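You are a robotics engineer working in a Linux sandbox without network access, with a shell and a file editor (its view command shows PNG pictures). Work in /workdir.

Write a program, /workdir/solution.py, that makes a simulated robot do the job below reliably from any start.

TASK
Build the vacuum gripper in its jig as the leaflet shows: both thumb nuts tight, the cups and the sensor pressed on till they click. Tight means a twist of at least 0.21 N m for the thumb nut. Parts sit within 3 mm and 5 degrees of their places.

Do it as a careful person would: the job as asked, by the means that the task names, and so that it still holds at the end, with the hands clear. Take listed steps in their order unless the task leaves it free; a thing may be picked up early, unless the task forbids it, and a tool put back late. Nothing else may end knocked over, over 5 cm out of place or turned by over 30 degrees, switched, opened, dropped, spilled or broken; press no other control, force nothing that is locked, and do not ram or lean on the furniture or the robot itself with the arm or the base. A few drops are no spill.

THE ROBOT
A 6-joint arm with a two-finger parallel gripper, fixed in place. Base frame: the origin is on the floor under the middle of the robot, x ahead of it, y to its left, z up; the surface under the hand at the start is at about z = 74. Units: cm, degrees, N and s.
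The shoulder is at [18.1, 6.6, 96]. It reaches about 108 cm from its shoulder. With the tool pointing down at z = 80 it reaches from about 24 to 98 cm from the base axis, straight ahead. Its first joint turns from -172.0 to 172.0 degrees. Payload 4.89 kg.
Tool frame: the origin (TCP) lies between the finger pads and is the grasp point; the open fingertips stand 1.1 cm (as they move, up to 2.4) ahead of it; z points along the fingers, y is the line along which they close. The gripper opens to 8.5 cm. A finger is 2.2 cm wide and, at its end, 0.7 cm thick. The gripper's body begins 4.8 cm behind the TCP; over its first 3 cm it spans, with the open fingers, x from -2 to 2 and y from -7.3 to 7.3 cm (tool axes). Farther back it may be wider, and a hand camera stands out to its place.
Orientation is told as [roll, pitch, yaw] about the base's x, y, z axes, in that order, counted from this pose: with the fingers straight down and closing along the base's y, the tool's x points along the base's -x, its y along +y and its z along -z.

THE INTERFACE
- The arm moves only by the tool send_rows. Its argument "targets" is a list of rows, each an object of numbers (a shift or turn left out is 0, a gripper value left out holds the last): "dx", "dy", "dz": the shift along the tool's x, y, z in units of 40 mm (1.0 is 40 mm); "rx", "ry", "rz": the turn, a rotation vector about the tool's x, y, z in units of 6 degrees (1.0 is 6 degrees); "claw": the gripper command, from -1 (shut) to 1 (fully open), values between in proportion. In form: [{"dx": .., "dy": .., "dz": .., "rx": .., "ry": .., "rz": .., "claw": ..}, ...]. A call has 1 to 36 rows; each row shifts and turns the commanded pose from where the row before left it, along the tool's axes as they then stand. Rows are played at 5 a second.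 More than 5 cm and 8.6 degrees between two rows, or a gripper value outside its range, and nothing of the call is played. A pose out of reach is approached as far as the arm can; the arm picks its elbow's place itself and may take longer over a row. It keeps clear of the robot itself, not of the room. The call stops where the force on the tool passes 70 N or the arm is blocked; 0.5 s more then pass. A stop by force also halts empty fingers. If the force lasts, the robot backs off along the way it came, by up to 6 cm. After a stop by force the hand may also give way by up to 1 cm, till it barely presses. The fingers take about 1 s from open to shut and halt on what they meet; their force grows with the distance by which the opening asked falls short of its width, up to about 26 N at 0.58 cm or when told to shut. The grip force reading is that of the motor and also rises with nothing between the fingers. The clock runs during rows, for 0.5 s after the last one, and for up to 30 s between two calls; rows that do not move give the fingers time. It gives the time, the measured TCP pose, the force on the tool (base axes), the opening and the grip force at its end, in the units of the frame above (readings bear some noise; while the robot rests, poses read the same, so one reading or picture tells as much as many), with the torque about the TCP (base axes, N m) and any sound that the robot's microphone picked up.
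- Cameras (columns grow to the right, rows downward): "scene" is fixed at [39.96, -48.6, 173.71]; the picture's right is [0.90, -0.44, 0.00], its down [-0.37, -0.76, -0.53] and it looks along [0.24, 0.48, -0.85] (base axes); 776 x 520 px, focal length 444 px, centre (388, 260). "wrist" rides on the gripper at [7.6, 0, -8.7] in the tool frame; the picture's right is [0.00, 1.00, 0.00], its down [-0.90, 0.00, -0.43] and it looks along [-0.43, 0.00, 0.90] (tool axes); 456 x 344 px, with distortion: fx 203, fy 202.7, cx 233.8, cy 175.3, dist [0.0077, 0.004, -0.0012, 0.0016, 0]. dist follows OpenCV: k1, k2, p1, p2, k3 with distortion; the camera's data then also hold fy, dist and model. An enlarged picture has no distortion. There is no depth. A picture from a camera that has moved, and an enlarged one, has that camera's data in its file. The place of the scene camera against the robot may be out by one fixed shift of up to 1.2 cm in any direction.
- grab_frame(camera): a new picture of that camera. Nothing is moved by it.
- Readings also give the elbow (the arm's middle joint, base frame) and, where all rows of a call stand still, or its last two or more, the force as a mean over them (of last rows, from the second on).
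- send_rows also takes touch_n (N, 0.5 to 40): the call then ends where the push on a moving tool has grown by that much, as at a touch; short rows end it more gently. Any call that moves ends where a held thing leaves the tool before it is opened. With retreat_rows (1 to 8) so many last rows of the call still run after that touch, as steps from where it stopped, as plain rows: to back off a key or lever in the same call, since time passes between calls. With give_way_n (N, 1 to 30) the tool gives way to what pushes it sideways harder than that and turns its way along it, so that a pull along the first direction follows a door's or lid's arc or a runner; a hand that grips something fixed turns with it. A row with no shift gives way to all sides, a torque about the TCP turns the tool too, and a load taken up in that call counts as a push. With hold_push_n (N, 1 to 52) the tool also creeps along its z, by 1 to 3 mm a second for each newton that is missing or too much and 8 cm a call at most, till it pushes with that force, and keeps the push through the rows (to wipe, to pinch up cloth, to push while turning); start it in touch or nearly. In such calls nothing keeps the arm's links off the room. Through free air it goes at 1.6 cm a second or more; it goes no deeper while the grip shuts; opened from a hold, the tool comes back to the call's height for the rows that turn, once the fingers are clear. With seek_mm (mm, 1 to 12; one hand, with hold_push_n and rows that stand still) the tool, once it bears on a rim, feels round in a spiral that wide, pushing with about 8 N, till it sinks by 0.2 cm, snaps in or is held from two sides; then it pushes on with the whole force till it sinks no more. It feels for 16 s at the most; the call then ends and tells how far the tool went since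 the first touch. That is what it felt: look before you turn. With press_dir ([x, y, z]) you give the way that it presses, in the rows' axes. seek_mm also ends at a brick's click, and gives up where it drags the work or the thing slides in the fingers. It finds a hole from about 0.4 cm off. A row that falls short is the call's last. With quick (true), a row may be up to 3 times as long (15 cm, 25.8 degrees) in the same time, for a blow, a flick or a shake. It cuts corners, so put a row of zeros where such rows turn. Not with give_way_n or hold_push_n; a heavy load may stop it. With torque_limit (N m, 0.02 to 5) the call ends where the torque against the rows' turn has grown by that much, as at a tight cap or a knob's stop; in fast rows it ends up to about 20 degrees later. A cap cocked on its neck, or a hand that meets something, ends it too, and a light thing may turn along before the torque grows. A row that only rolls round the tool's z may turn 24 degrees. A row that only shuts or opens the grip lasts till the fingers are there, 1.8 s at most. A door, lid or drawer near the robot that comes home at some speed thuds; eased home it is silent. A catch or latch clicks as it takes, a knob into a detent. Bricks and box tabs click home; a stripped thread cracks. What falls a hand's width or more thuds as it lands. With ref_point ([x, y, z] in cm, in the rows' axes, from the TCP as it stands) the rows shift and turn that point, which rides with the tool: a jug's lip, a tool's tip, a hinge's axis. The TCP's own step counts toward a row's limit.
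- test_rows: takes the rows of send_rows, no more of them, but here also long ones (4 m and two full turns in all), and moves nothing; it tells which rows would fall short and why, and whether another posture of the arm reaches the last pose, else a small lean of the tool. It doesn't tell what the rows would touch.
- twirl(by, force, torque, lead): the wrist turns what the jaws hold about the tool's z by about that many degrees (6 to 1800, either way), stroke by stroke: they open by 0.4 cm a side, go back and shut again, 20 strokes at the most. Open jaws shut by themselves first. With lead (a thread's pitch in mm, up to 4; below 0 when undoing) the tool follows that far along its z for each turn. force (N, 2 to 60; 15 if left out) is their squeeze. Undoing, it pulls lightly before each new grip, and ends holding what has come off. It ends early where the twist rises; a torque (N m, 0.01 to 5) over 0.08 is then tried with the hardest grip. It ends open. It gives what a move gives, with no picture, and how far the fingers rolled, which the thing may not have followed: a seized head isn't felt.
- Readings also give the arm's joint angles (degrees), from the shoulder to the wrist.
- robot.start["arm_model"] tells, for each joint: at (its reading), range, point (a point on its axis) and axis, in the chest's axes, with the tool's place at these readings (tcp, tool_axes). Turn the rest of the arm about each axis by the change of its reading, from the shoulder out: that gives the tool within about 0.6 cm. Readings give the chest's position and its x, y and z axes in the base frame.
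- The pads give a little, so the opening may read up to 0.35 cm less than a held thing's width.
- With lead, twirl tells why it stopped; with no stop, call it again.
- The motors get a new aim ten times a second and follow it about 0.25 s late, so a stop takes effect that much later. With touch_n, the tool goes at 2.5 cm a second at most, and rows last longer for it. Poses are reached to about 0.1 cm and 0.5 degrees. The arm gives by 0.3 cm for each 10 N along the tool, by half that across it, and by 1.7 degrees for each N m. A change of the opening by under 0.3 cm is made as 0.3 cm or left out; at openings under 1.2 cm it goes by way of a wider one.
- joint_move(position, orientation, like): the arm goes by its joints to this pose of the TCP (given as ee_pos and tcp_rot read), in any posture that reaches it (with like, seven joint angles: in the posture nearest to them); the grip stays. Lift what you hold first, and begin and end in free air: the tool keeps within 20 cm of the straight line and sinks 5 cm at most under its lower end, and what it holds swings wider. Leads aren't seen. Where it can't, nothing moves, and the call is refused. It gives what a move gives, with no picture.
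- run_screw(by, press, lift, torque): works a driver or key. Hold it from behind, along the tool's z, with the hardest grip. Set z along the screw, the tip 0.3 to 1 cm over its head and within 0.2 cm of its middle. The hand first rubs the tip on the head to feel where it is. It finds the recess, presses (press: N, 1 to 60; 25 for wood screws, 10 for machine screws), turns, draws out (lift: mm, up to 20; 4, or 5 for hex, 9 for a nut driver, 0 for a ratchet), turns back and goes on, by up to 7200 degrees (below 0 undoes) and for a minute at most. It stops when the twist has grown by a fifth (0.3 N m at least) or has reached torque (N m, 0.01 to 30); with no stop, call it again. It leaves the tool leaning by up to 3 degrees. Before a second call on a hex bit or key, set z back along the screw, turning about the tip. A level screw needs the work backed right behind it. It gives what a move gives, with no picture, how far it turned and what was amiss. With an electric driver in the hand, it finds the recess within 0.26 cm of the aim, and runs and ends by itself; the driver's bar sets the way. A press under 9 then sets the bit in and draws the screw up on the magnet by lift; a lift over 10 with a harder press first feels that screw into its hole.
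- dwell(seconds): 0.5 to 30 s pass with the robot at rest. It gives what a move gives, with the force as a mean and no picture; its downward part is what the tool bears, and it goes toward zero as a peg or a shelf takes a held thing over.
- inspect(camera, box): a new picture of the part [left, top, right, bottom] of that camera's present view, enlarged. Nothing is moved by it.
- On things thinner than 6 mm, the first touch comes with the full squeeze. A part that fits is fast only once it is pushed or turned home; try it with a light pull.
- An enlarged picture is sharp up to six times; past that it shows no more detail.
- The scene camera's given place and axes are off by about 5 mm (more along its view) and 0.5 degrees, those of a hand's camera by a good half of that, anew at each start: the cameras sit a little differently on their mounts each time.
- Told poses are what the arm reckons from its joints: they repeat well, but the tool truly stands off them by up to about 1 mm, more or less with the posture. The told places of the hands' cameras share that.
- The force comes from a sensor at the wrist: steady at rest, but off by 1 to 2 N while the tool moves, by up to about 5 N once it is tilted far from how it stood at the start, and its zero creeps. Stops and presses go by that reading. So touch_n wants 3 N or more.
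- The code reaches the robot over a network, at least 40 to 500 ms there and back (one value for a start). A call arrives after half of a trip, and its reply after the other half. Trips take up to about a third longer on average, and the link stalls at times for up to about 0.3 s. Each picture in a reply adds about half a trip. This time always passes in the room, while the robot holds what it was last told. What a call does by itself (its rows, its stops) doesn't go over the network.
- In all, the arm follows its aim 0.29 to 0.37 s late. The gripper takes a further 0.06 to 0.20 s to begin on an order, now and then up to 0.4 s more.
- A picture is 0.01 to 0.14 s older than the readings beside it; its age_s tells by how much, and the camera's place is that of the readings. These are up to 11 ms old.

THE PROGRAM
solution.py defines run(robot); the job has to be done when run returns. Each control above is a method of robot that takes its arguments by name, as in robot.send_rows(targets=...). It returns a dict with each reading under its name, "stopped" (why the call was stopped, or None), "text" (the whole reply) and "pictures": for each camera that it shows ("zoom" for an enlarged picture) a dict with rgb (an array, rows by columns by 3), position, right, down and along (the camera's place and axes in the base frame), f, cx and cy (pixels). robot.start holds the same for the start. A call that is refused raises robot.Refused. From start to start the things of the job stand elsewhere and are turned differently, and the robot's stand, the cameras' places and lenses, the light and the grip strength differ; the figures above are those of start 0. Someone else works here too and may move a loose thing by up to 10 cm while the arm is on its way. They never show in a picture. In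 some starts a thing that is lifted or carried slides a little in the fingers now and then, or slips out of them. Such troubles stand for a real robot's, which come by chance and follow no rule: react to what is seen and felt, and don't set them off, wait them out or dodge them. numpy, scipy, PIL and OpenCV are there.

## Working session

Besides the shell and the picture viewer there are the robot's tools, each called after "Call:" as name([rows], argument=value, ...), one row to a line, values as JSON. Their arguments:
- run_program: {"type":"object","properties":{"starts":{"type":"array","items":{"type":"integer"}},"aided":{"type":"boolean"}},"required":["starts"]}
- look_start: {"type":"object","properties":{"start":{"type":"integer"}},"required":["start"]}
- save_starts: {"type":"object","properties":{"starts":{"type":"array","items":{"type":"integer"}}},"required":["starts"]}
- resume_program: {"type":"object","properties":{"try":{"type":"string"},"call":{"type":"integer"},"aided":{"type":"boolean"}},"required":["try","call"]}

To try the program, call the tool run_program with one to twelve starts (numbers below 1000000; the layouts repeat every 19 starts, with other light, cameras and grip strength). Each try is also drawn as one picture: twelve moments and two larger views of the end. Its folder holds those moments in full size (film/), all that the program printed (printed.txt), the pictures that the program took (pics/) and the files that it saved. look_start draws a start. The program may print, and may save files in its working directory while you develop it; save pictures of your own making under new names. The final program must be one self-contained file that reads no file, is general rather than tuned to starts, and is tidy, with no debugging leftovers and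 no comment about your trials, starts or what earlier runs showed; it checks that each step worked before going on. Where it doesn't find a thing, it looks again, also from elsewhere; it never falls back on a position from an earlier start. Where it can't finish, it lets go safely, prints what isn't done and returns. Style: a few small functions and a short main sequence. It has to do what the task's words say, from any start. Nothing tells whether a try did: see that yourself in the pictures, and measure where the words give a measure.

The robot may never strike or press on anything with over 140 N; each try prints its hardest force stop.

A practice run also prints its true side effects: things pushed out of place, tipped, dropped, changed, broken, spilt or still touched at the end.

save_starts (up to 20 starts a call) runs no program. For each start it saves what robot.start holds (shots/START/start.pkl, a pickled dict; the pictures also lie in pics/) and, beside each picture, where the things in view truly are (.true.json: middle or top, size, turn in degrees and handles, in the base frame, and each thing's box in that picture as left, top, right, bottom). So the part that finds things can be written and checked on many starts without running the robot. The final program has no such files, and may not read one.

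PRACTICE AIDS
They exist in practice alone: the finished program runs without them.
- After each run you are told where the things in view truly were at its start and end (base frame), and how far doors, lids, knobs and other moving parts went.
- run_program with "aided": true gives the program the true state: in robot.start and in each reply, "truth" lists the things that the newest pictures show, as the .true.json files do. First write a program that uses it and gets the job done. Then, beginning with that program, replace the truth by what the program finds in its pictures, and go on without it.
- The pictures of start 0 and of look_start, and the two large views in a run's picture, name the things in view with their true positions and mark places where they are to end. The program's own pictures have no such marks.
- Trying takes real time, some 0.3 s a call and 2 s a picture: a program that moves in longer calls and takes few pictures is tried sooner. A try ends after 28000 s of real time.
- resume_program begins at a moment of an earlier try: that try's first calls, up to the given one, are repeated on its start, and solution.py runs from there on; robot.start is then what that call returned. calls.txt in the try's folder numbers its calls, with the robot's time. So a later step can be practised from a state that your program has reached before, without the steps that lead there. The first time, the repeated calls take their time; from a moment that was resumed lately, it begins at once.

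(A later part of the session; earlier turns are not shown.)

```bash
cd /workdir && cat dev/p1_shapes.py dev/p2_vision.py
```

```text
"""Builds the vacuum gripper in its jig.

Lengths are in cm and angles in degrees. A pose is a 4x4 matrix in the base frame. A part's own frame
has its origin under the middle of its foot, x along its length and z up.
"""
import itertools

import cv2
import numpy as np
from scipy.spatial.transform import Rotation

inv, norm = np.linalg.inv, np.linalg.norm


# ---------------------------------------------------------------- poses and shapes

def shift(x=0.0, y=0.0, z=0.0):
    pose = np.eye(4)
    pose[:3, 3] = x, y, z
    return pose


def turn(x=0.0, y=0.0, z=0.0):
    """The turn by a rotation vector."""
    pose = np.eye(4)
    pose[:3, :3] = Rotation.from_rotvec([x, y, z], degrees=True).as_matrix()
    return pose


def rotvec(pose):
    return Rotation.from_matrix(pose[:3, :3]).as_rotvec(degrees=True)


def apply(pose, points):
    return np.asarray(points, float) @ pose[:3, :3].T + pose[:3, 3]


def heading(pose):
    return np.degrees(np.arctan2(pose[1, 0], pose[0, 0]))


def tilt(pose):
    return np.degrees(np.arccos(np.clip(pose[2, 2], -1, 1)))


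def wrap(angle, period=360):
    return (angle + period / 2) % period - period / 2


def box(x, y, z0, z1, length, width, edges='tbv'):
    """A solid; edges names those that show in a picture: t(op), b(ottom), v(ertical)."""
    return (x, y, z0, z1, length / 2, width / 2, 0), edges


def rod(x, z0, z1, radius, edges='tbv', y=0):
    return (x, y, z0, z1, 0, 0, radius), edges


def ring(x, z, radius, y=0):
    """A circle that shows but has no bulk, such as the rim of a hole."""
    return rod(x, z, z, radius, 't', y)


def pair(make, *places):
    return [make(side * x) for x in places for side in (-1, 1)]


class Shape:
    """Upright boxes and rods, with sample points along their edges."""

    def __init__(self, pieces):
        self.pieces = pieces
        self.solids = np.array([solid for solid, _ in pieces if solid[3] > solid[2]], float)
        half = self.solids[:, 4:6] + self.solids[:, 6:]
        low = np.c_[self.solids[:, :2] - half, self.solids[:, 2]].min(0)
        high = np.c_[self.solids[:, :2] + half, self.solids[:, 3]].max(0)
        self.corners = np.array(list(itertools.product(*zip(low, high))))
        self.middle, self.size = (low + high) / 2, high - low

    def distance(self, points):
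        """How far each point is outside the shape; negative inside."""
        s, p = self.solids, points[..., None, :]
        qx, qy = abs(p[..., 0] - s[:, 0]) - s[:, 4], abs(p[..., 1] - s[:, 1]) - s[:, 5]
        flat = np.hypot(qx.clip(0), qy.clip(0)) + np.maximum(qx, qy).clip(max=0) - s[:, 6]
        return np.maximum(flat, np.maximum(s[:, 2] - p[..., 2], p[..., 2] - s[:, 3])).min(-1)

    def edges(self, eye, spacing):
        """Points on the edges and on the outline as seen from the eye, and their tangents."""
        lines = []
        for (x, y, z0, z1, hx, hy, r), which in self.pieces:
            levels = [z for z, letter in ((z1, 't'), (z0, 'b')) if letter in which]
            if r:
                a = np.linspace(0, 2 * np.pi, int(np.clip(2 * np.pi * r / spacing, 12, 48)) + 1)
                lines += [np.c_[x + r * np.cos(a), y + r * np.sin(a), z + 0 * a] for z in levels]
                aside = np.arccos(min(1, r / np.hypot(eye[0] - x, eye[1] - y)))
                a = np.arctan2(eye[1] - y, eye[0] - x) + np.array([-aside, aside])
                posts, spans = np.c_[x + r * np.cos(a), y + r * np.sin(a)], []
            else:
                posts = np.array([x, y]) + np.array([[-hx, -hy], [hx, -hy], [hx, hy], [-hx, hy]])
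                spans = [((*posts[i - 1], z), (*posts[i], z)) for i in range(4) for z in levels]
            spans += [((*post, z0), (*post, z1)) for post in posts if 'v' in which]
            lines += [np.linspace(a, b, int(norm(np.subtract(a, b)) / spacing) + 2) for a, b in spans]
        points = np.vstack([np.vstack([line[:-1]]) if len(line) > 12 and np.allclose(line[0], line[-1])
                            else (line[1:] + line[:-1]) / 2 for line in lines])
        tangents = np.vstack([line[1:] - np.roll(line[:-1], 1, 0) if len(line) > 12 and np.allclose(line[0], line[-1])
                              else line[1:] - line[:-1] for line in lines])
        return points, tangents / norm(tangents, axis=1)[:, None]


STUD, BORE, STEMS = 3.4, 1.7, (-12, -8.2, 8.2, 12)
CARTRIDGE = [rod(0, .1, 2.96, .6, 'bv'), ring(0, 3.1, .5), rod(0, 0, 3.1, .48, '')]
SHAPES = {name: Shape(pieces) for name, pieces in dict(
    jig=[box(0, 0, 0, .84, 28.8, 10.9, 't'), box(0, 0, .84, 1.97, 13.15, 7.97), ring(0, 1.97, 2.25),
         *pair(lambda x: box(x, 0, .84, 6.25, 1.55, 2.75), 10.08),
         *pair(lambda x: box(x, 0, 1.97, 2.57, 1.35, 4.07, 't'), 5.655), *pair(lambda x: ring(x, 2.68, .464), 5.73),
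         *[piece for x in (-3.615, 3.615) for side in (-1, 1) for piece in
           (box(x, side * 3.21, 1.97, 2.57, 2.02, 1.255, 't'), ring(x, 2.68, .464, side * 3.286))]],
    flange=[rod(0, 0, 1, 2.2, ''), box(0, 0, 1, 2.3, 9.6, 4.8),
            *pair(lambda x: rod(x, 2.3, 8.75, .4, 'bv'), STUD), *pair(lambda x: ring(x, 8.9, .3), STUD)],
    gasket=[box(0, 0, 0, .3, 9.58, 4.78, 'tb'), box(0, 0, .3, .3, 4.43, 1.4, 't'),
            *pair(lambda x: ring(x, .3, .472), STUD)],
    manifold=[box(0, 0, 0, 2.6, 9.57, 4.76), *pair(lambda x: box(x, 0, .7, 1.9, 1.1, 1.2, ''), 5.35),
              ring(0, 2.6, .65), *pair(lambda x: ring(x, 2.6, .65), BORE), *pair(lambda x: ring(x, 2.6, .478), STUD)],
    ejector=CARTRIDGE,
    filter=CARTRIDGE,
    beam=[box(0, 0, 0, 1.2, 27, 3.6), ring(0, 1.2, .65), *pair(lambda x: ring(x, 1.2, .65), BORE),
          *pair(lambda x: ring(x, 1.2, .425), STUD), *[ring(x, 1.2, .82) for x in STEMS]],
    stem=[rod(0, .03, .86, .795), rod(0, .86, 3.2, .6, 'bv'), rod(0, 3.2, 3.6, .5, 't'),
          rod(0, 3.6, 4.2, .4, 'v'), ring(0, 4.35, .3)],
    keeper=[box(0, 0, 0, .6, 27, 2.8), ring(0, .6, .475), *pair(lambda x: ring(x, .6, .425), STUD),
            *[ring(x, .6, .64) for x in STEMS]],
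    nut=[rod(0, 0, .4, .8, ''), rod(0, .4, 1.43, 1.38), ring(0, 1.5, .43)],
    cup=[rod(0, 0, 1, .9, 'bv'), rod(0, 1.3, 1.5, 1.3, 'b'), rod(0, 1, 2.4, 1.05, ''), rod(0, 2.35, 2.4, 1.4, 't')],
    sensor=[rod(0, 0, .55, .45, ''), rod(0, .55, 2.43, .9), rod(0, 2.43, 3.05, .85, 'tv')],
).items()}


class Thing:
    def __init__(self, kind, pose, shape=None):
        self.kind, self.pose, self.shape = kind, pose, shape or SHAPES[kind]

    @property
    def middle(self):
        return apply(self.pose, self.shape.middle)

    @property
    def corners(self):
        return apply(self.pose, self.shape.corners)

    def distance(self, points):
        return self.shape.distance(apply(inv(self.pose), points))


def clearance(points, things, enough=2.0):
    """The least distance from the points to the things, up to enough."""
    least = enough
    for thing in things:
        corners = thing.corners
        near = ((points > corners.min(0) - enough) & (points < corners.max(0) + enough)).all(-1)
        if near.any():
            least = min(least, thing.distance(points[near]).min())
    return least


# ---------------------------------------------------------------- the hand

DOWN = turn(y=180)
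WIDE = 8.5


def finger_tip(opening):
    """How far the fingertips stand ahead of the TCP: they swing forward as they shut."""
    return min(np.sqrt(5.72 ** 2 - (opening / 2 - .47) ** 2) - 3.22, 2.42)


def hand_shape(opening):
    tip, half = finger_tip(opening), opening / 2
    pieces = [box(0, 0, -10.5, -4.8, 4, 8.6), rod(0, -30, -10.3, 4.2), box(-4.2, 0, -12.3, -8.4, 2.6, 4),
              box(7, 0, -12.5, -8.4, 5.6, 2.8)]
    for side in (-1, 1):
        pieces += [box(0, side * (half + .37), tip - 3.8, tip, 2.2, .74),
                   box(0, side * (half + .7), tip - 3.8, tip - .6, 1.4, 1.4),
                   box(0, side * (half + 1.5), tip - 6, tip - 3.8, 3, 3),
                   box(0, side * (half / 2 + 2.9), -9.5, tip - 5.5, 3.6, 4.9)]
    return Shape(pieces)


# ---------------------------------------------------------------- measuring in pictures

def camera_pose(picture):
    pose = shift(*picture['position'])
    pose[:3, :3] = Rotation.from_matrix(np.c_[picture['right'], picture['down'], picture['along']]).as_matrix()
    return pose


class View:
    """An undistorted picture, the camera's pose and the hand that shows in it."""

    def __init__(self, picture, correction, hand):
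        self.told, self.hand = camera_pose(picture), hand
        self.pose = self.told @ correction
        self.f, self.centre = picture['f'], np.array([picture['cx'], picture['cy']]) - .5
        self.image = cv2.GaussianBlur(picture['rgb'].astype(np.float32), (0, 0), .8)

    def project(self, points):
        q = apply(inv(self.pose), points)
        return q[..., :2] / q[..., 2:].clip(.1) * self.f + self.centre

    def inside(self, pixels, margin=3):
        return ((pixels > margin) & (pixels < np.array(self.image.shape[1::-1]) - margin - 1)).all(-1)

    def colours(self, pixels):
        pixels = pixels.astype(np.float32)
        return cv2.remap(self.image, pixels[..., 0], pixels[..., 1], cv2.INTER_CUBIC, borderMode=cv2.BORDER_REPLICATE)

    def hidden(self, points, things, margin):
        """Which points have one of the things between them and the camera."""
        rays = self.pose[:3, 3] - points
        steps = points[:, None] + rays[:, None] * np.geomspace(.004, .75, 48)[:, None]
        hidden = np.zeros(steps.shape[:2], bool)
        for thing in things:
            corners = thing.corners
            near = ((steps > corners.min(0) - .2) & (steps < corners.max(0) + .2)).all(-1)
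            hidden[near] |= thing.distance(steps[near]) < margin
        return hidden.any(1)

    def outline(self, thing, others):
        """The thing's visible edge points, their pixels and their normals in the picture."""
        spacing = min(max(8 * norm(thing.middle - self.pose[:3, 3]) / self.f, .1), .4)
        points, tangents = thing.shape.edges(apply(inv(thing.pose), self.pose[:3, 3]), spacing)
        points, ahead = apply(thing.pose, points), apply(thing.pose, points + .01 * tangents)
        keep = self.inside(self.project(points))
        keep[keep] = ~self.hidden(points[keep], [thing], -.012)
        keep[keep] = ~self.hidden(points[keep], [self.hand], .08) & ~self.hidden(points[keep], others, -.012)
        pixels = self.project(points[keep])
        along = self.project(ahead[keep]) - pixels
        return points[keep], pixels, np.c_[-along[:, 1], along[:, 0]] / norm(along, axis=1)[:, None].clip(1e-9)

    def contrast(self, pixels, normals, reach):
        """The colour gradient across each edge point, in half pixels from -reach to reach."""
        steps = np.arange(-reach - .5, reach + .6, .5)
        across = pixels[:, None] + normals[:, None] * steps[:, None]
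        profile = sum(self.colours(across + side * normals[:, None, ::-1] * [-1, 1]) for side in (-1, 0, 1)) / 3
        return norm(profile[:, 2:] - profile[:, :-2], axis=2)

    def offsets(self, pixels, normals, reach):
        """How many pixels the nearest strong edge is off along each normal, and a weight for it."""
        g = self.contrast(pixels, normals, reach + .5)
        steps = np.arange(-reach, reach + .1, .5)
        before, at, after = g[:, :-2], g[:, 1:-1], g[:, 2:]
        score = np.sqrt(at) * (at > before) * (at >= after) * np.exp(-(steps / reach) ** 2)
        best = np.arange(len(g)), score.argmax(1)
        before, at, after = before[best], at[best], after[best]
        fine = .25 * np.clip((before - after) / (before - 2 * at + after - 1e-6), -1, 1)
        return steps[best[1]] + fine, np.clip((at - 1.5) / 6, 0, 1) * (score[best] > 0)


def edge_equations(view, thing, others, reach):
    """Weighted equations for a small motion (shift, turn about its middle) of the thing, and for one of the camera."""
    points, pixels, normals = view.outline(thing, others)
    if not len(points):
        return np.zeros((0, 6)), np.zeros((0, 6)), np.zeros(0), np.zeros(0)
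    q = apply(inv(view.pose), points)
    scale = view.f / q[:, 2].mean()
    reach = max(2, round(reach * scale))
    offsets, weights = view.offsets(pixels, normals, reach)
    slope = np.c_[normals, -(normals * q[:, :2]).sum(1) / q[:, 2]] * view.f / q[:, 2:]
    world = slope @ view.pose[:3, :3].T
    own = np.c_[world, np.radians(np.cross(points - thing.middle, world))]
    return own / scale, -np.c_[slope, np.radians(np.cross(q, slope))] / scale, offsets / scale, weights


def solve(rows, offsets, weights, tolerance, moved, spread):
    """A robust least-squares step; spread tells how far each unknown is expected to move in all."""
    step = np.zeros(rows.shape[1])
    for _ in range(6):
        w = weights / (1 + ((offsets - rows @ step) / tolerance) ** 2) / (4 * tolerance) ** 2
        step = np.linalg.solve(rows.T @ (rows * w[:, None]) + np.diag(spread ** -2.0),
                               rows.T @ (w * offsets) - moved / spread ** 2)
    return step


def nudge(thing, step):
    middle = thing.middle
    thing.pose = shift(*(middle + step[:3])) @ turn(*step[3:]) @ shift(*-middle) @ thing.pose


def fit(view, thing, spread, others=(), reach=.3, axes=np.eye(4)):
    """Moves the thing till its edges lie on those of the picture; returns the share of them that do.

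    spread is the expected error of its shift and turn about the given axes."""
    basis, moved = np.kron(np.eye(2), axes[:3, :3]), np.zeros(6)
    for span in np.geomspace(reach, .04, 6):
        rows, _, offsets, weights = edge_equations(view, thing, others, span)
        step = solve(rows @ basis, offsets, weights, span / 4, moved, np.array(spread, float))
        nudge(thing, basis @ step)
        moved += step
    return support(view, thing, others)


def support(view, thing, others=()):
    _, _, offsets, weights = edge_equations(view, thing, others, .12)
    limit = max(.04, 1.2 * norm(thing.middle - view.pose[:3, 3]) / view.f)
    return float((weights * (abs(offsets) < limit)).sum() / max(len(offsets), 20))


def fit_camera(views, jig, correction):
    """Fits the jig's pose and the camera's true seat on its mount to several views; returns the correction."""
    spread, moved = np.array([3, 3, 1, .001, .001, 10, .3, .3, .3, .5, .5, .5]), np.zeros(12)
    for span in np.geomspace(.6, .05, 9):
        own, camera, offsets, weights = map(np.concatenate, zip(*[edge_equations(v, jig, [], span) for v in views]))
        step = solve(np.c_[own, camera], offsets, weights, span / 4, moved, spread)
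        nudge(jig, step[:6])
        correction = correction @ shift(*step[6:9]) @ turn(*step[9:])
        moved += step
        for view in views:
            view.pose = view.told @ correction
    return correction
```

```bash
cd /workdir && cat dev/p4_arm.py dev/dbg.py dev/t1.py dev/mont.py
```

```text
# ---------------------------------------------------------------- the arm

class Arm:
    """The robot's controls in terms of poses."""

    def __init__(self, robot):
        self.robot = robot
        self.read(robot.start)
        exact = self.pose.copy()
        exact[:3, :3] = Rotation.from_matrix(np.transpose(robot.start['arm_model']['tool_axes'])).as_matrix()
        self.mount = inv(exact) @ camera_pose(robot.start['pictures']['wrist'])
        self.lens = robot.start['pictures']['wrist']
        self.correction = np.eye(4)

    def read(self, reply):
        self.reply = reply
        roll, pitch, yaw = reply['tcp_rot']
        self.pose = shift(*reply['ee_pos']) @ turn(z=yaw) @ turn(y=pitch) @ turn(x=roll) @ DOWN
        self.opening, self.force = reply['width'], np.array(reply['contact_force'])
        return reply

    def rows(self, start, goal, step):
        """Rows along the straight line between two poses."""
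        way, spin = goal[:3, 3] - start[:3, 3], rotvec(inv(start) @ goal)
        count = int(max(1, np.ceil(norm(way) / step), np.ceil(norm(spin[:2]) / 6), np.ceil(abs(spin[2]) / 8 + .01),
                        np.ceil(norm(spin) / 8)))
        axes = [(start @ turn(*spin * i / count))[:3, :3] for i in range(count)]
        return [dict(zip(('dx', 'dy', 'dz', 'rx', 'ry', 'rz'), map(float, np.r_[way @ a / 4, spin / 6] / count)))
                for a in axes]

    def play(self, rows, **options):
        """Plays rows; True if they ran to their end."""
        for first in range(0, len(rows), 36):
            if self.read(self.robot.send_rows(targets=rows[first:first + 36], **options))['stopped']:
                return False
        return True

    def move(self, *poses, step=3.5, **options):
        stops = [self.pose, *poses]
        return self.play([row for a, b in zip(stops, poses) for row in self.rows(a, b, step)], **options)

    def advance(self, distance, step=.5, **options):
        """Moves along the fingers."""
        return self.move(self.pose @ shift(z=distance), step=step, **options)

    def grip(self, opening):
        self.play([dict(claw=float(np.clip(2 * opening / WIDE - 1, -1, 1)))])

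    def look(self, points, margin=.8):
        """An enlarged picture that takes in the points."""
        lens = self.lens
        q = apply(inv(self.pose @ self.mount @ self.correction), points)
        depth = q[:, 2:].clip(3)
        pixels, pad = q[:, :2] / depth * lens['f'] + [lens['cx'], lens['cy']], margin * lens['f'] / depth
        size = np.array(lens['rgb'].shape[1::-1])
        low, high = (pixels - pad).min(0).clip(0, size - 20), (pixels + pad).max(0).clip(20, size)
        span = size * max(((high - low) / size).max(), 1 / 6)
        low = ((low + high - span) / 2).clip(0, size - span)
        reply = self.robot.inspect(camera='wrist', box=[int(round(v)) for v in (*low, *(low + span))])
        picture = reply['pictures']['zoom']
        self.pose = camera_pose(picture) @ inv(self.mount)
        return View(picture, self.correction, Thing('hand', self.pose, hand_shape(self.opening)))


import pickle,time,os
np.set_printoptions(precision=2,suppress=True,linewidth=170)
LOG=open('log.txt','w');NP=[0]
def log(*a):
    print(*a,file=LOG,flush=True)
def ps(T):
    R=Rotation.from_matrix(T[:3,:3]).as_euler('xyz',degrees=True)
    return '(%.2f %.2f %.2f|%.1f %.1f %.1f)'%(*T[:3,3],*R)
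def draw(view,items,tag):
    im=cv2.resize(((view.image[:,:,::-1].clip(0,255)/255.)**.8*255).astype(np.uint8),None,fx=1.5,fy=1.5,interpolation=cv2.INTER_CUBIC)
    for k,(t,o) in enumerate(items):
        for u in view.outline(t,o)[1]: cv2.circle(im,tuple(np.round(((u+.5)*1.5-.5)*8).astype(int).tolist()),9,[(0,0,255),(255,0,255),(0,255,255)][k%3],-1,cv2.LINE_AA,3)
    NP[0]+=1;cv2.imwrite('d%03d_%s.jpg'%(NP[0],tag),im)
NAMES={'arm flange':'flange','flat gasket':'gasket','vacuum manifold':'manifold','gripper beam':'beam','keeper strip':'keeper','ejector cartridge':'ejector','filter cartridge':'filter','cup stem':'stem','thumb nut':'nut','suction cup':'cup'}
GRIP=dict(flange=(4.8,1.2),gasket=(4.8,-.25),manifold=(4.8,.8),ejector=(1.2,2.1),filter=(1.2,2.1),beam=(3.6,.2),stem=(1.2,1.5),keeper=(2.8,0.0),nut=(2.8,.35),cup=(2.7,.9),sensor=(1.8,1.2))
def aim(arm,point,yaw,dist,lean=0):
    R=turn(z=yaw)@DOWN@turn(y=lean)
    return shift(*(np.array(point)-apply(R@arm.mount,[0,0,dist])))@R
def st(arm): 
    o=arm.reply
    return '%s F%s w%.2f g%.0f t%.0f %s'%(ps(arm.pose@DOWN),arm.force,arm.opening,o['gripper_force'],o['time'],[l for l in o['text'].split('\n') if l.split(':')[0] not in('time','ee_pos','tcp_rot','contact_force','wrist_torque','width','gripper_force','joint angles','elbow','chest position','chest axes','mean force') and not l.startswith('joints allow')])
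def calibrate(arm,jig):
    views=[]
    for yaw,dist,lean in((0,32,0),(-60,24,0),(0,24,-20),(90,24,20),(90,30,0),(90,20,0)):
        arm.move(aim(arm,apply(jig.pose,[0,0,2]),yaw,dist,lean))
        views.append(arm.look(apply(jig.pose,[[x,y,2] for x in(-8,8) for y in(-5,5)]),2))
        if len(views)==1:
            best=max(((support(views[0],Thing('jig',shift(x,y)@jig.pose)),x,y) for x in np.arange(-.6,.7,.15) for y in np.arange(-.6,.7,.15)))
            jig.pose=shift(*best[1:])@jig.pose
            log(fit(views[0],jig,[2,2,.01,.01,.01,5],reach=.6),ps(jig.pose))
    arm.correction=fit_camera(views,jig,arm.correction)
    log('cal',ps(arm.correction),ps(jig.pose),[round(support(v,jig),2) for v in views])
def pick(arm,t,yaw,others):
    w,tip=GRIP[t.kind]
    g=lambda:shift(*t.pose[:3,3])@turn(z=yaw if t.shape.size[0]<4 else yaw+wrap(heading(t.pose)-yaw,180))@shift(z=tip+finger_tip(w))@DOWN
    up=lambda p:shift(z=92-p[2,3])@p
    arm.grip(w+1.2);arm.move(up(arm.pose),up(g()),shift(z=8)@g())
    v=arm.look(t.corners);s=fit(v,t,[1,1,.02,.01,.01,5],others,.4);log('seen',t.kind,ps(t.pose),'%.2f'%s);draw(v,[(t,others)],t.kind+'_seen')
    arm.move(g(),step=1,touch_n=6);log(' down',st(arm))
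    arm.grip(0);log(' shut',st(arm))
    v=arm.look(t.corners,.4);s=fit(v,t,[.2,.2,.02,.5,.5,2],others,.2);draw(v,[(t,others)],t.kind+'_shut')
    held=inv(arm.pose)@t.pose;log(' held',ps(DOWN@held),'%.2f'%s)
    arm.advance(-2,1);log(' lift',st(arm))
    return held
def settle(arm,goal):
    for k in range(5):
        e=arm.pose[:3,3]-goal[:3,3];r=rotvec(arm.pose@inv(goal))
        if k and norm(e[:2])<.035 and norm(r)<.35: break
        arm.move(goal,step=1)
    log('  settle',k,e,r)
def place(arm,t,held,seat,entry,others):
    if abs(wrap(heading(seat@inv(held)@DOWN)-90))>90: held=held@turn(z=180)
    if t.shape.size[0]<4: held=held@turn(z=-heading(DOWN@held))
    hover=shift(z=entry+1.2)@seat@inv(held)
    up=lambda p:shift(z=max(91,hover[2,3])-p[2,3])@p
    arm.move(up(arm.pose),up(hover),hover)
    t.pose=arm.pose@held
    v=arm.look(t.corners,.6);t.pose=arm.pose@held;s=fit(v,t,[.2,.05,.1,.3,2,.3],[],.3,arm.pose);draw(v,[(t,[])]+[(o,[t]+[q for q in others if q is not o]) for o in others[-1:]],t.kind+'_hover')
    h2=inv(arm.pose)@t.pose;log(' hover',ps(DOWN@h2),'%.2f'%s,st(arm))
    held=h2
    settle(arm,shift(z=entry+.3)@seat@inv(held))
    def gap(): return (inv(seat)@arm.pose@held)[:3,3]
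    ok=arm.advance(entry+.3+(.15 if t.kind not in('gasket',) else -.35),.3,touch_n=7);log(' insert',gap(),st(arm))
    if t.kind in('cup','sensor') or gap()[2]>.45 and t.kind!='nut':
        arm.play([{}]*4,hold_push_n=26 if t.kind in('cup','sensor') else 10,seek_mm=2);log(' seek',gap(),st(arm))
    if t.kind=='nut':
        for k in range(3):
            arm.read(arm.robot.twirl(by=1800,force=20,torque=.3,lead=1.25));log(' twirl',gap(),st(arm))
    t.pose=arm.pose@held
    arm.grip(GRIP[t.kind][0]+1);log(' open',st(arm))
    arm.move(shift(z=89-arm.pose[2,3])@arm.pose,step=2)
def check(arm,t,seat,others):
    t.pose=seat.copy()
    arm.grip(WIDE);arm.move(aim(arm,t.middle,90,24 if t.shape.size[0]>12 else 19))
    v=arm.look(t.corners,1);s=fit(v,t,[.2,.2,.3,.1,.1,1],others,.3)
    log(' check',ps(inv(seat)@t.pose),'%.2f'%s)
    items=[(t,others)]
    if len(others)>1 and t.kind in('gasket','manifold','beam','keeper'):
        f=others[1];o=[q for q in others if q is not f]+[t];old=f.pose
        log(' flange',fit(v,f,[.05,.05,.01,.01,.01,.5],o,.15),ps(inv(old)@f.pose));items.append((f,o))
    draw(v,items,t.kind+'_check')
def run(robot):
    arm=Arm(robot)
    parts=[Thing(NAMES[x['name']],shift(*x['centre'][:2],x['foot_top_z'][0])@turn(z=x['yaw'])) for x in robot.start['truth']]
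    parts+=[Thing('sensor',shift(64.69,-44.16,74))]
    jig=Thing('jig',shift(72,2,74)@turn(z=90))
    calibrate(arm,jig)
    built=[jig];get=lambda k,i=0:[b for b in built if b.kind==k][i]
    flat=lambda p,z:shift(*p[:2,3],jig.pose[2,3]+z)@turn(z=heading(p))
    steps=[('flange','jig',0,0,1.0,1.1),('gasket','flange',0,0,3.3,6.6),('manifold','flange',0,0,3.6,6.3),('ejector','manifold',0,-BORE,4.2,2),('filter','manifold',0,0,4.2,2),('ejector','manifold',0,BORE,4.2,2),('beam','flange',0,0,6.2,3.7)]+[('stem','beam',0,x,6.55,.85) for x in STEMS]+[('keeper','beam',0,0,7.4,3.5),('nut','flange',0,-STUD,8,1.9),('nut','flange',0,STUD,8,1.9),('cup','stem',0,0,10.15,.75),('cup','stem',1,0,10.15,.75),('sensor','keeper',0,0,7.45,.55)]
    for kind,on,i,x,z,entry in steps:
        t=[p for p in parts if p.kind==kind][0];parts.remove(t)
        yaw=0 if kind in('filter',) or (kind=='stem' and t.pose[1,3]<-12 and t.pose[1,3]>-17) and False else 90 if kind!='flange' else 0
        if kind=='ejector' and t.pose[1,3]<-20: yaw=0
        held=pick(arm,t,yaw,[])
        seat=flat(get(on,i).pose,z)@shift(x)
        place(arm,t,held,seat,entry,built)
        check(arm,t,seat,built);built.append(t)
import sys,cv2,numpy as np
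def mont(files,out,cols=3,scale=1.0,gamma=1.0,label=True):
    ims=[]
    for f in files:
        im=cv2.imread(f) if isinstance(f,str) else f
        if gamma!=1: im=((im/255.)**gamma*255).astype(np.uint8)
        im=cv2.resize(im,None,fx=scale,fy=scale,interpolation=cv2.INTER_CUBIC if scale>1 else cv2.INTER_AREA)
        if isinstance(f,str) and label: cv2.putText(im,f.split('/')[-1][:-4],(4,16),0,.5,(0,0,255),1)
        ims.append(im)
    h=max(i.shape[0] for i in ims);w=max(i.shape[1] for i in ims)
    cols=min(cols,len(ims));rows=-(-len(ims)//cols)
    M=np.zeros((rows*h,cols*w,3),np.uint8)
    for k,i in enumerate(ims): M[k//cols*h:k//cols*h+i.shape[0],k%cols*w:k%cols*w+i.shape[1]]=i
    cv2.imwrite(out,M)
if __name__=='__main__':
    mont(sys.argv[4:],'tmp/v.png',int(sys.argv[1]),float(sys.argv[2]),float(sys.argv[3]))
```

View /workdir/tmp/m0.png

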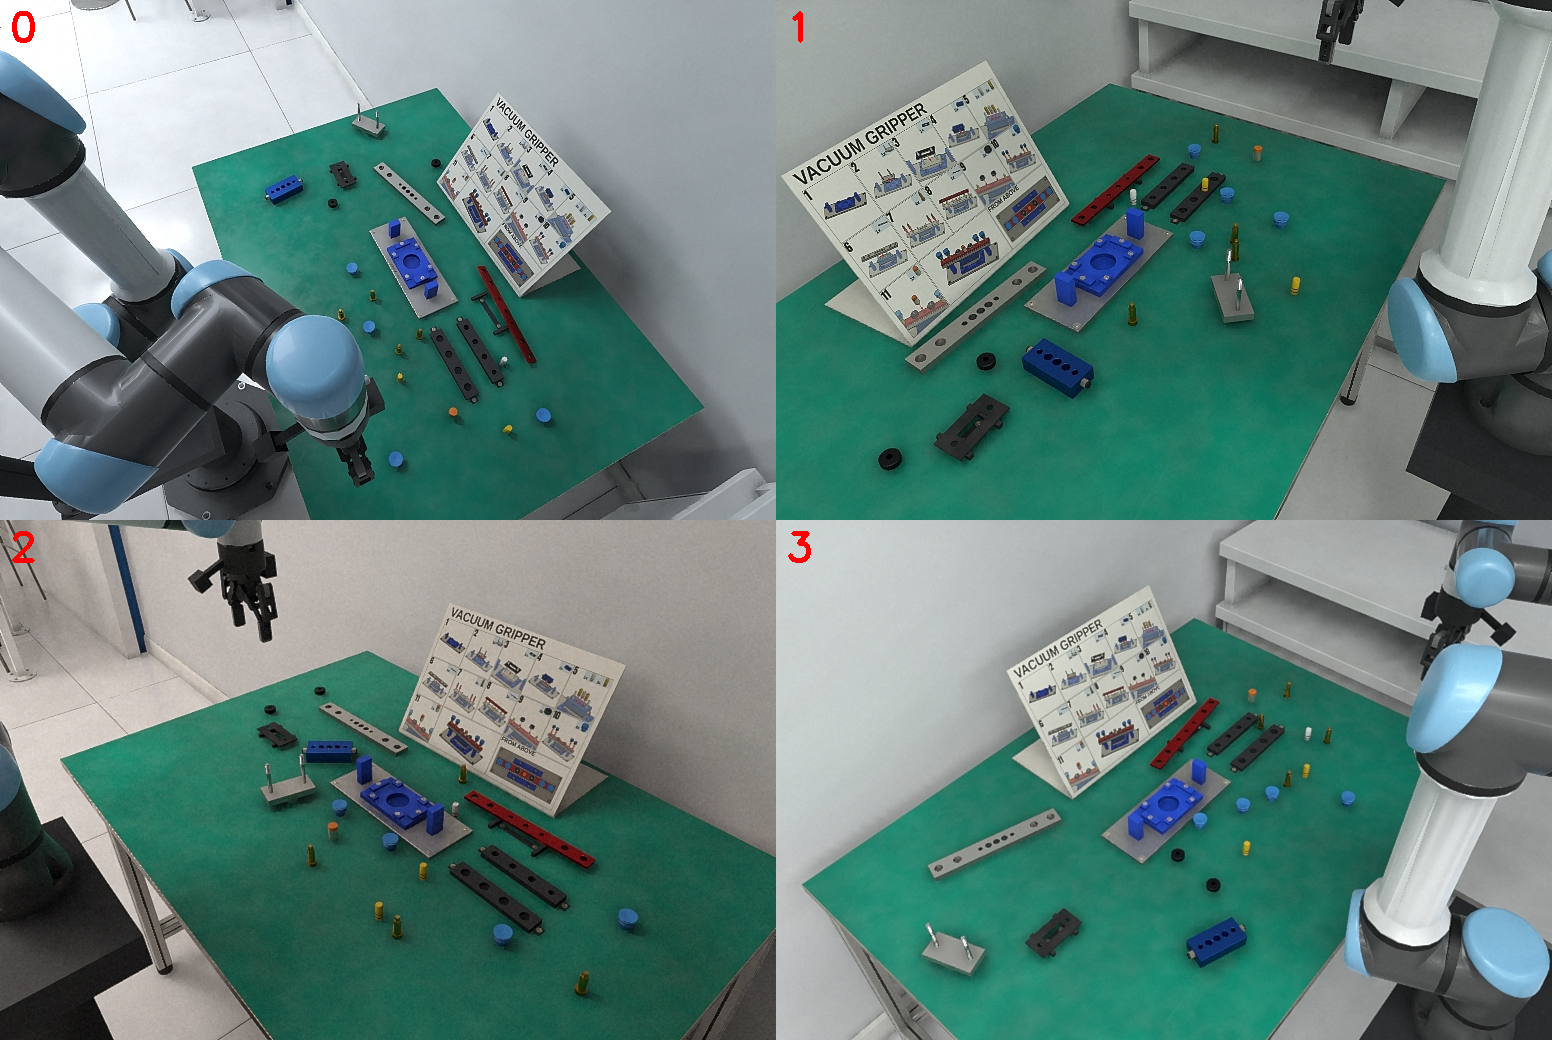

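View /workdir/tmp/leaf.png

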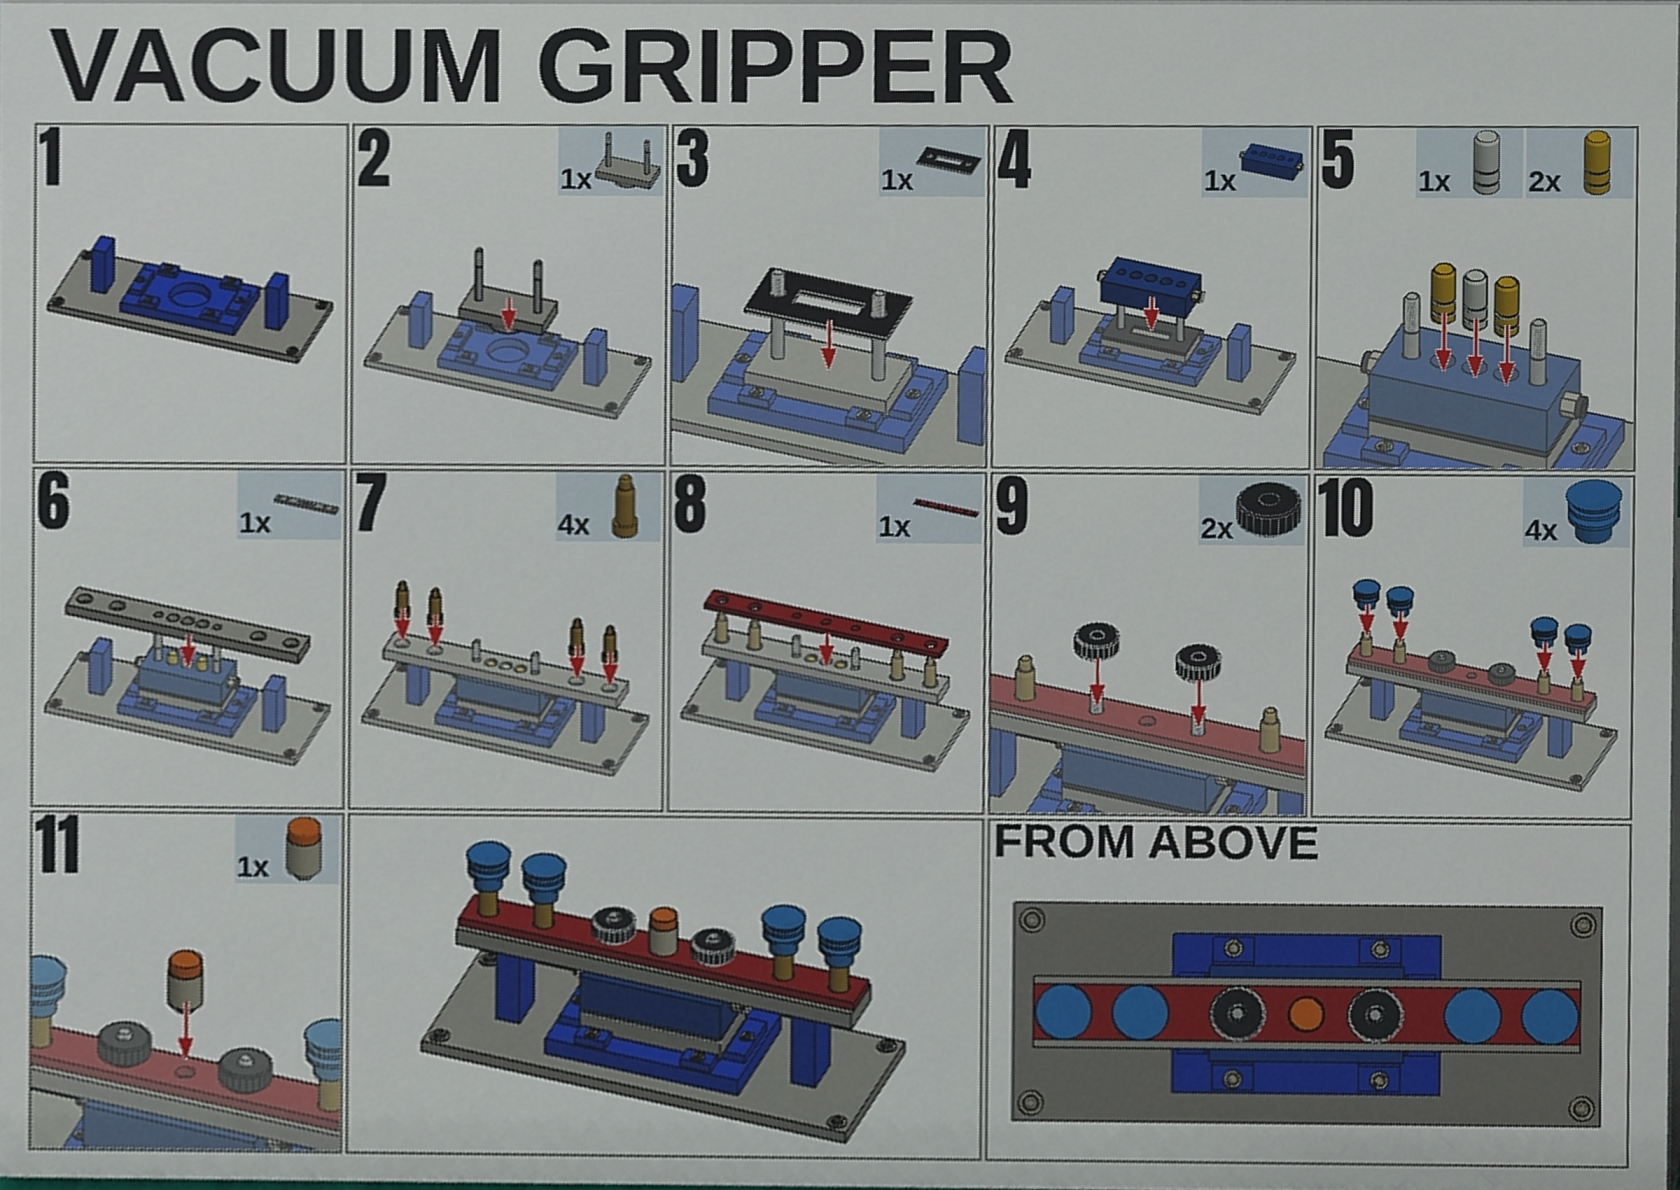

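```bash
cd /workdir && ls shots/0 shots/0/pics && cat shots/0/pics/*scene*.true.json | head -60 && python3 -c "
import pickle
s=pickle.load(open('shots/0/start.pkl','rb'))
print(s.keys()); print(s['text']); print(s['arm_model'])
"; cat tmp/leaf.py
```

```text
shots/0:
pics
start.pkl

shots/0/pics:
000_scene.json
000_scene.png
000_scene.true.json
000_wrist.json
000_wrist.png
000_wrist.true.json
{"time_s": 0.0, "things": [{"name": "arm flange", "centre": [83.0, 53.1, 78.5], "size": [9.6, 4.8, 8.9], "yaw": -57.0, "tilt": 0, "foot_top_z": [74.0, 82.9], "box": [352, 103, 385, 137]}, {"name": "flat gasket", "centre": [67.8, 38.2, 75.2], "size": [9.6, 4.8, 0.3], "yaw": -91.0, "tilt": 0, "foot_top_z": [75.0, 75.3], "box": [329, 161, 356, 188]}, {"name": "vacuum manifold", "centre": [50.3, 39.9, 75.3], "size": [11.8, 4.8, 2.6], "yaw": 9.0, "tilt": 0, "foot_top_z": [74.0, 76.6], "box": [265, 175, 304, 205]}, {"name": "gripper beam", "centre": [82.1, 23.9, 74.6], "size": [27.0, 3.6, 1.2], "yaw": -76.0, "tilt": 0, "foot_top_z": [74.0, 75.2], "box": [373, 162, 445, 226]}, {"name": "keeper strip", "centre": [86.1, -20.0, 75.0], "size": [27.0, 2.8, 0.6], "yaw": -96.0, "tilt": 34, "foot_top_z": [74.0, 76.1], "box": [477, 266, 537, 364]}, {"name": "ejector cartridge", "centre": [55.8, -23.6, 75.6], "size": [1.2, 1.2, 3.1], "yaw": -86.0, "tilt": 0, "foot_top_z": [74.0, 77.1], "box": [397, 374, 403, 383]}, {"name": "filter cartridge", "centre": [78.6, -30.4, 75.6], "size": [1.2, 1.2, 3.1], "yaw": 50.0, "tilt": 0, "foot_top_z": [74.0, 77.1], "box": [499, 357, 507, 366]}, {"name": "ejector cartridge", "centre": [71.3, -43.1, 75.6], "size": [1.2, 1.2, 3.1], "yaw": -24.0, "tilt": 0, "foot_top_z": [74.0, 77.1], "box": [504, 425, 512, 434]}, {"name": "cup stem", "centre": [58.5, -17.6, 76.2], "size":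 [1.6, 1.6, 4.4], "yaw": 134.0, "tilt": 0, "foot_top_z": [74.0, 78.3], "box": [395, 344, 402, 355]}, {"name": "cup stem", "centre": [49.9, -3.8, 76.2], "size": [1.6, 1.6, 4.4], "yaw": 125.0, "tilt": 0, "foot_top_z": [74.0, 78.3], "box": [338, 309, 345, 321]}, {"name": "cup stem", "centre": [58.9, -2.5, 76.2], "size": [1.6, 1.6, 4.4], "yaw": 120.0, "tilt": 0, "foot_top_z": [74.0, 78.3], "box": [370, 290, 376, 302]}, {"name": "cup stem", "centre": [64.5, -16.4, 76.2], "size": [1.6, 1.6, 4.4], "yaw": 166.0, "tilt": 0, "foot_top_z": [74.0, 78.3], "box": [416, 329, 423, 340]}, {"name": "thumb nut", "centre": [61.1, 29.5, 74.7], "size": [2.8, 2.8, 1.5], "yaw": 34.0, "tilt": 0, "foot_top_z": [74.0, 75.5], "box": [328, 198, 338, 208]}, {"name": "thumb nut", "centre": [94.8, 30.2, 74.7], "size": [2.8, 2.8, 1.5], "yaw": -153.0, "tilt": 0, "foot_top_z": [74.0, 75.5], "box": [431, 159, 441, 168]}, {"name": "suction cup", "centre": [57.4, 6.9, 75.2], "size": [2.7, 2.7, 2.4], "yaw": -80.0, "tilt": 0, "foot_top_z": [74.0, 76.4], "box": [346, 263, 357, 275]}, {"name": "suction cup", "centre": [54.6, -9.7, 75.2], "size": [2.7, 2.7, 2.4], "yaw": 81.0, "tilt": 0, "foot_top_z": [74.0, 76.4], "box": [363, 321, 375, 334]}]}dict_keys(['stopped', 'text', 'time', 'ee_pos', 'tcp_rot', 'contact_force', 'wrist_torque', 'width', 'gripper_force', 'joint angles', 'elbow', 'chest position', 'chest axes', 'pictures', 'arm_model'])
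time: 0.0
ee_pos: [40.62, -35.83, 110.22]
tcp_rot: [0.0, -0.1, 0.0]
contact_force: [0.0, 0.0, 0.0]
wrist_torque: [0.0, 0.0, 0.0]
width: 8.53
gripper_force: 0.1
joint angles: [-61.6, -1.4, 0.0, 97.3, 95.9, 89.9, -61.7]
elbow: [6.11, 1.21, 138.49]
chest position: [0.01, 0.01, 96.01]
chest axes: [[1.0, 0.0, 0.0], [0.0, 1.0, 0.0], [0.0, 0.0, 1.0]]
{'at': [-61.65, -1.37, 0.0, 97.31, 95.93, 89.93, -61.69], 'range': [[-170.0, 170.0], [-95.0, 112.0], [0.0, 0.0], [2.0, 164.0], [-66.0, 273.0], [-170.0, 170.0], [-175.0, 175.0]], 'point': [[6.0, 0.0, 0.0], [18.14, 6.55, 0.0], [18.14, 6.55, 0.0], [6.13, 1.23, 42.49], [24.65, -33.08, 38.43], [35.82, -27.05, 38.43], [40.58, -35.85, 28.43]], 'axis': [[0.0, 0.0, 1.0], [0.88, 0.4749, 0.0], [0.0, 0.0, 0.0], [0.88, 0.4749, 0.0], [-0.88, -0.4749, 0.0], [-0.4749, 0.88, 0.0002], [0.0009, 0.0007, -1.0]], 'slides': [False, False, False, False, False, False, False], 'tcp': [40.6, -35.84, 14.22], 'tool_axes': [[-1.0, -0.0007, -0.0009], [-0.0007, 1.0, 0.0007], [0.0009, 0.0007, -1.0]]}
import json,cv2,numpy as np,glob
base=json.load(open('runs/003_start0/pics/000_scene.json'))
z1=json.load(open('runs/002_start0/pics/001_zoom.json'))
print(z1)
def K(c):
    R=np.array([c['right'],c['down'],c['along']])
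    return np.array([[c['f'],0,c['cx']],[0,c['f'],c['cy']],[0,0,1]])@R
src=np.float32([[325,16],[593,298],[377,503],[178,232]])
W,H=2400,1700
Hm=cv2.getPerspectiveTransform(np.float32([[0,0],[W,0],[W,H],[0,H]]),src)
out=np.zeros((H,W,3),np.uint8)
for f in sorted(glob.glob('runs/003_start0/pics/*zoom.png')):
    c=json.load(open(f[:-3]+'json'));im=cv2.imread(f)
    M=K(c)@np.linalg.inv(K(z1))@Hm
    w=cv2.warpPerspective(im,M,(W,H),flags=cv2.WARP_INVERSE_MAP|cv2.INTER_CUBIC)
    m=cv2.warpPerspective(np.ones(im.shape[:2],np.uint8),M,(W,H),flags=cv2.WARP_INVERSE_MAP|cv2.INTER_NEAREST)
    m=cv2.erode(m,np.ones((9,9)))
    out[m>0]=w[m>0]
cv2.imwrite('tmp/leaf.png',cv2.resize(out,None,fx=.7,fy=.7,interpolation=cv2.INTER_AREA))
cv2.imwrite('tmp/leaf_full.png',out)
```

```bash
cd /workdir && python3 -c "
import pickle,json,numpy as np
for i in range(19):
    s=pickle.load(open(f'shots/{i}/start.pkl','rb'))
    t=json.load(open(f'shots/{i}/pics/000_scene.true.json'))['things']
    g=[x for x in t if x['name']=='flat gasket'];k=[x for x in t if x['name']=='keeper strip']
    print(i,s['ee_pos'],s['tcp_rot'],s['chest position'],s['arm_model']['point'][0],[round(j) for j in s['joint angles']],g and (g[0]['centre'],g[0]['yaw']),k and (k[0]['centre'],k[0]['yaw']),round(s['pictures']['wrist']['f']),s['pictures']['wrist']['rgb'].shape)
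"
```

```text
0 [40.62, -35.83, 110.22] [0.0, -0.1, 0.0] [0.01, 0.01, 96.01] [6.0, 0.0, 0.0] [-62, -1, 0, 97, 96, 90, -62] ([67.8, 38.2, 75.2], -91.0) ([86.1, -20.0, 75.0], -96.0) 203 (344, 456, 3)
1 [49.1, -34.44, 106.1] [0.0, 0.0, 0.0] [0.01, 0.01, 96.01] [6.0, 0.0, 0.0] [-53, 7, 0, 95, 102, 90, -53] ([67.9, 37.9, 75.2], -89.0) ([83.0, -18.5, 75.3], -90.0) 203 (344, 456, 3)
2 [54.98, 7.97, 105.61] [0.0, 0.1, 0.0] [-0.02, -0.01, 96.02] [6.0, 0.0, 0.0] [-6, -1, 0, 103, 103, 90, -6] ([63.0, 18.5, 75.2], -90.0) ([80.0, -38.4, 75.3], -87.0) 203 (344, 456, 3)
3 [37.64, -41.18, 109.34] [0.0, 0.0, 0.0] [0.0, -0.01, 96.0] [6.0, 0.0, 0.0] [-68, 2, 0, 96, 97, 90, -68] ([68.0, 28.5, 75.2], -90.0) ([83.6, -28.2, 75.3], -81.0) 203 (344, 456, 3)
4 [59.12, -7.6, 109.15] [-0.1, 0.0, -0.1] [0.01, 0.0, 95.99] [6.0, 0.0, 0.0] [-22, 4, 0, 93, 97, 90, -22] ([73.2, 48.3, 75.2], -93.0) ([89.8, -9.7, 75.3], -89.0) 203 (344, 456, 3)
5 [33.42, 27.97, 109.05] [0.0, 0.0, 0.0] [-0.01, 0.01, 96.02] [6.0, 0.0, 0.0] [26, -17, 0, 112, 95, 90, 26] ([72.9, 48.1, 75.2], -85.0) ([88.0, -8.5, 75.3], -90.0) 203 (344, 456, 3)
6 [45.12, -23.38, 104.6] [0.0, 0.0, 0.0] [0.0, 0.0, 96.0] [6.0, 0.0, 0.0] [-48, -6, 0, 110, 104, 90, -48] ([78.0, 33.5, 75.2], -90.0) ([94.9, -23.8, 75.3], -96.0) 203 (344, 456, 3)
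7 [37.4, -30.52, 100.15] [0.0, 0.0, -0.1] [-0.02, 0.01, 96.01] [6.0, 0.0, 0.0] [-62, -7, 0, 117, 111, 90, -62] ([68.0, 33.5, 75.2], -90.0) ([85.7, -25.2, 75.0], -94.0) 203 (344, 456, 3)
8 [45.25, -14.66, 100.5] [-0.1, -0.1, -0.1] [0.01, -0.01, 95.98] [6.0, 0.0, 0.0] [-39, -10, 0, 120, 110, 90, -39] ([67.6, 29.3, 75.2], -90.0) ([84.1, -28.6, 75.3], -93.0) 203 (344, 456, 3)
9 [54.4, -3.91, 101.42] [0.0, -0.1, 0.1] [0.02, 0.01, 96.01] [6.0, 0.0, 0.0] [-21, 0, 0, 110, 109, 90, -21] ([68.1, 28.0, 75.2], -87.0) ([83.8, -28.7, 75.3], -91.0) 203 (344, 456, 3)
10 [38.86, -26.75, 106.54] [0.0, 0.0, 0.0] [-0.0, -0.01, 95.99] [6.0, 0.0, 0.0] [-58, -11, 0, 112, 100, 90, -58] ([73.0, 38.5, 75.2], -90.0) ([88.0, -20.6, 75.3], -91.0) 203 (344, 456, 3)
11 [55.73, 5.95, 105.01] [0.0, 0.0, 0.0] [-0.01, 0.02, 96.0] [6.0, 0.0, 0.0] [-9, 0, 0, 103, 104, 90, -9] ([83.0, 43.5, 75.2], -90.0) ([98.0, -13.5, 75.3], -90.0) 203 (344, 456, 3)
12 [42.54, -26.45, 101.39] [0.0, 0.0, 0.0] [0.01, -0.0, 95.99] [6.0, 0.0, 0.0] [-53, -5, 0, 114, 109, 90, -53] ([77.5, 34.0, 75.2], -89.0) ([93.5, -28.6, 75.3], -87.0) 203 (344, 456, 3)
13 [53.16, 17.68, 101.32] [0.0, 0.0, 0.0] [-0.0, 0.0, 96.0] [6.0, 0.0, 0.0] [5, 2, 0, 107, 109, 90, 5] ([77.7, 38.2, 75.2], -91.0) ([92.2, -19.8, 75.3], -87.0) 203 (344, 456, 3)
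14 [41.8, 40.62, 109.34] [0.0, 0.0, 0.0] [0.01, -0.01, 96.0] [6.0, 0.0, 0.0] [34, 5, 0, 92, 97, 90, 34] ([68.3, 44.1, 75.2], -85.0) ([83.0, -13.5, 75.3], -90.0) 203 (344, 456, 3)
15 [53.19, -28.96, 108.9] [0.0, 0.0, 0.0] [-0.0, -0.02, 95.99] [6.0, 0.0, 0.0] [-46, 6, 0, 91, 98, 90, -46] ([73.3, 34.1, 75.2], -97.0) ([89.4, -22.2, 75.3], -93.0) 203 (344, 456, 3)
16 [50.24, -26.87, 105.33] [0.0, 0.0, 0.0] [0.0, 0.01, 95.99] [6.0, 0.0, 0.0] [-46, 2, 0, 101, 103, 90, -46] ([68.0, 38.5, 75.2], -90.0) ([83.0, -18.5, 75.3], -90.0) 203 (344, 456, 3)
17 [47.69, -41.46, 106.48] [0.0, 0.0, 0.0] [0.0, 0.01, 95.99] [6.0, 0.0, 0.0] [-58, 12, 0, 88, 100, 90, -58] ([73.0, 43.5, 75.2], -90.0) ([88.3, -15.0, 75.3], -89.0) 203 (344, 456, 3)
18 [34.82, -25.55, 106.22] [-0.1, 0.0, 0.0] [0.0, 0.0, 96.01] [6.0, 0.0, 0.0] [-62, -17, 0, 116, 99, 90, -62] ([73.3, 42.8, 75.2], -86.0) ([86.6, -19.5, 75.3], -95.0) 203 (344, 456, 3)
```

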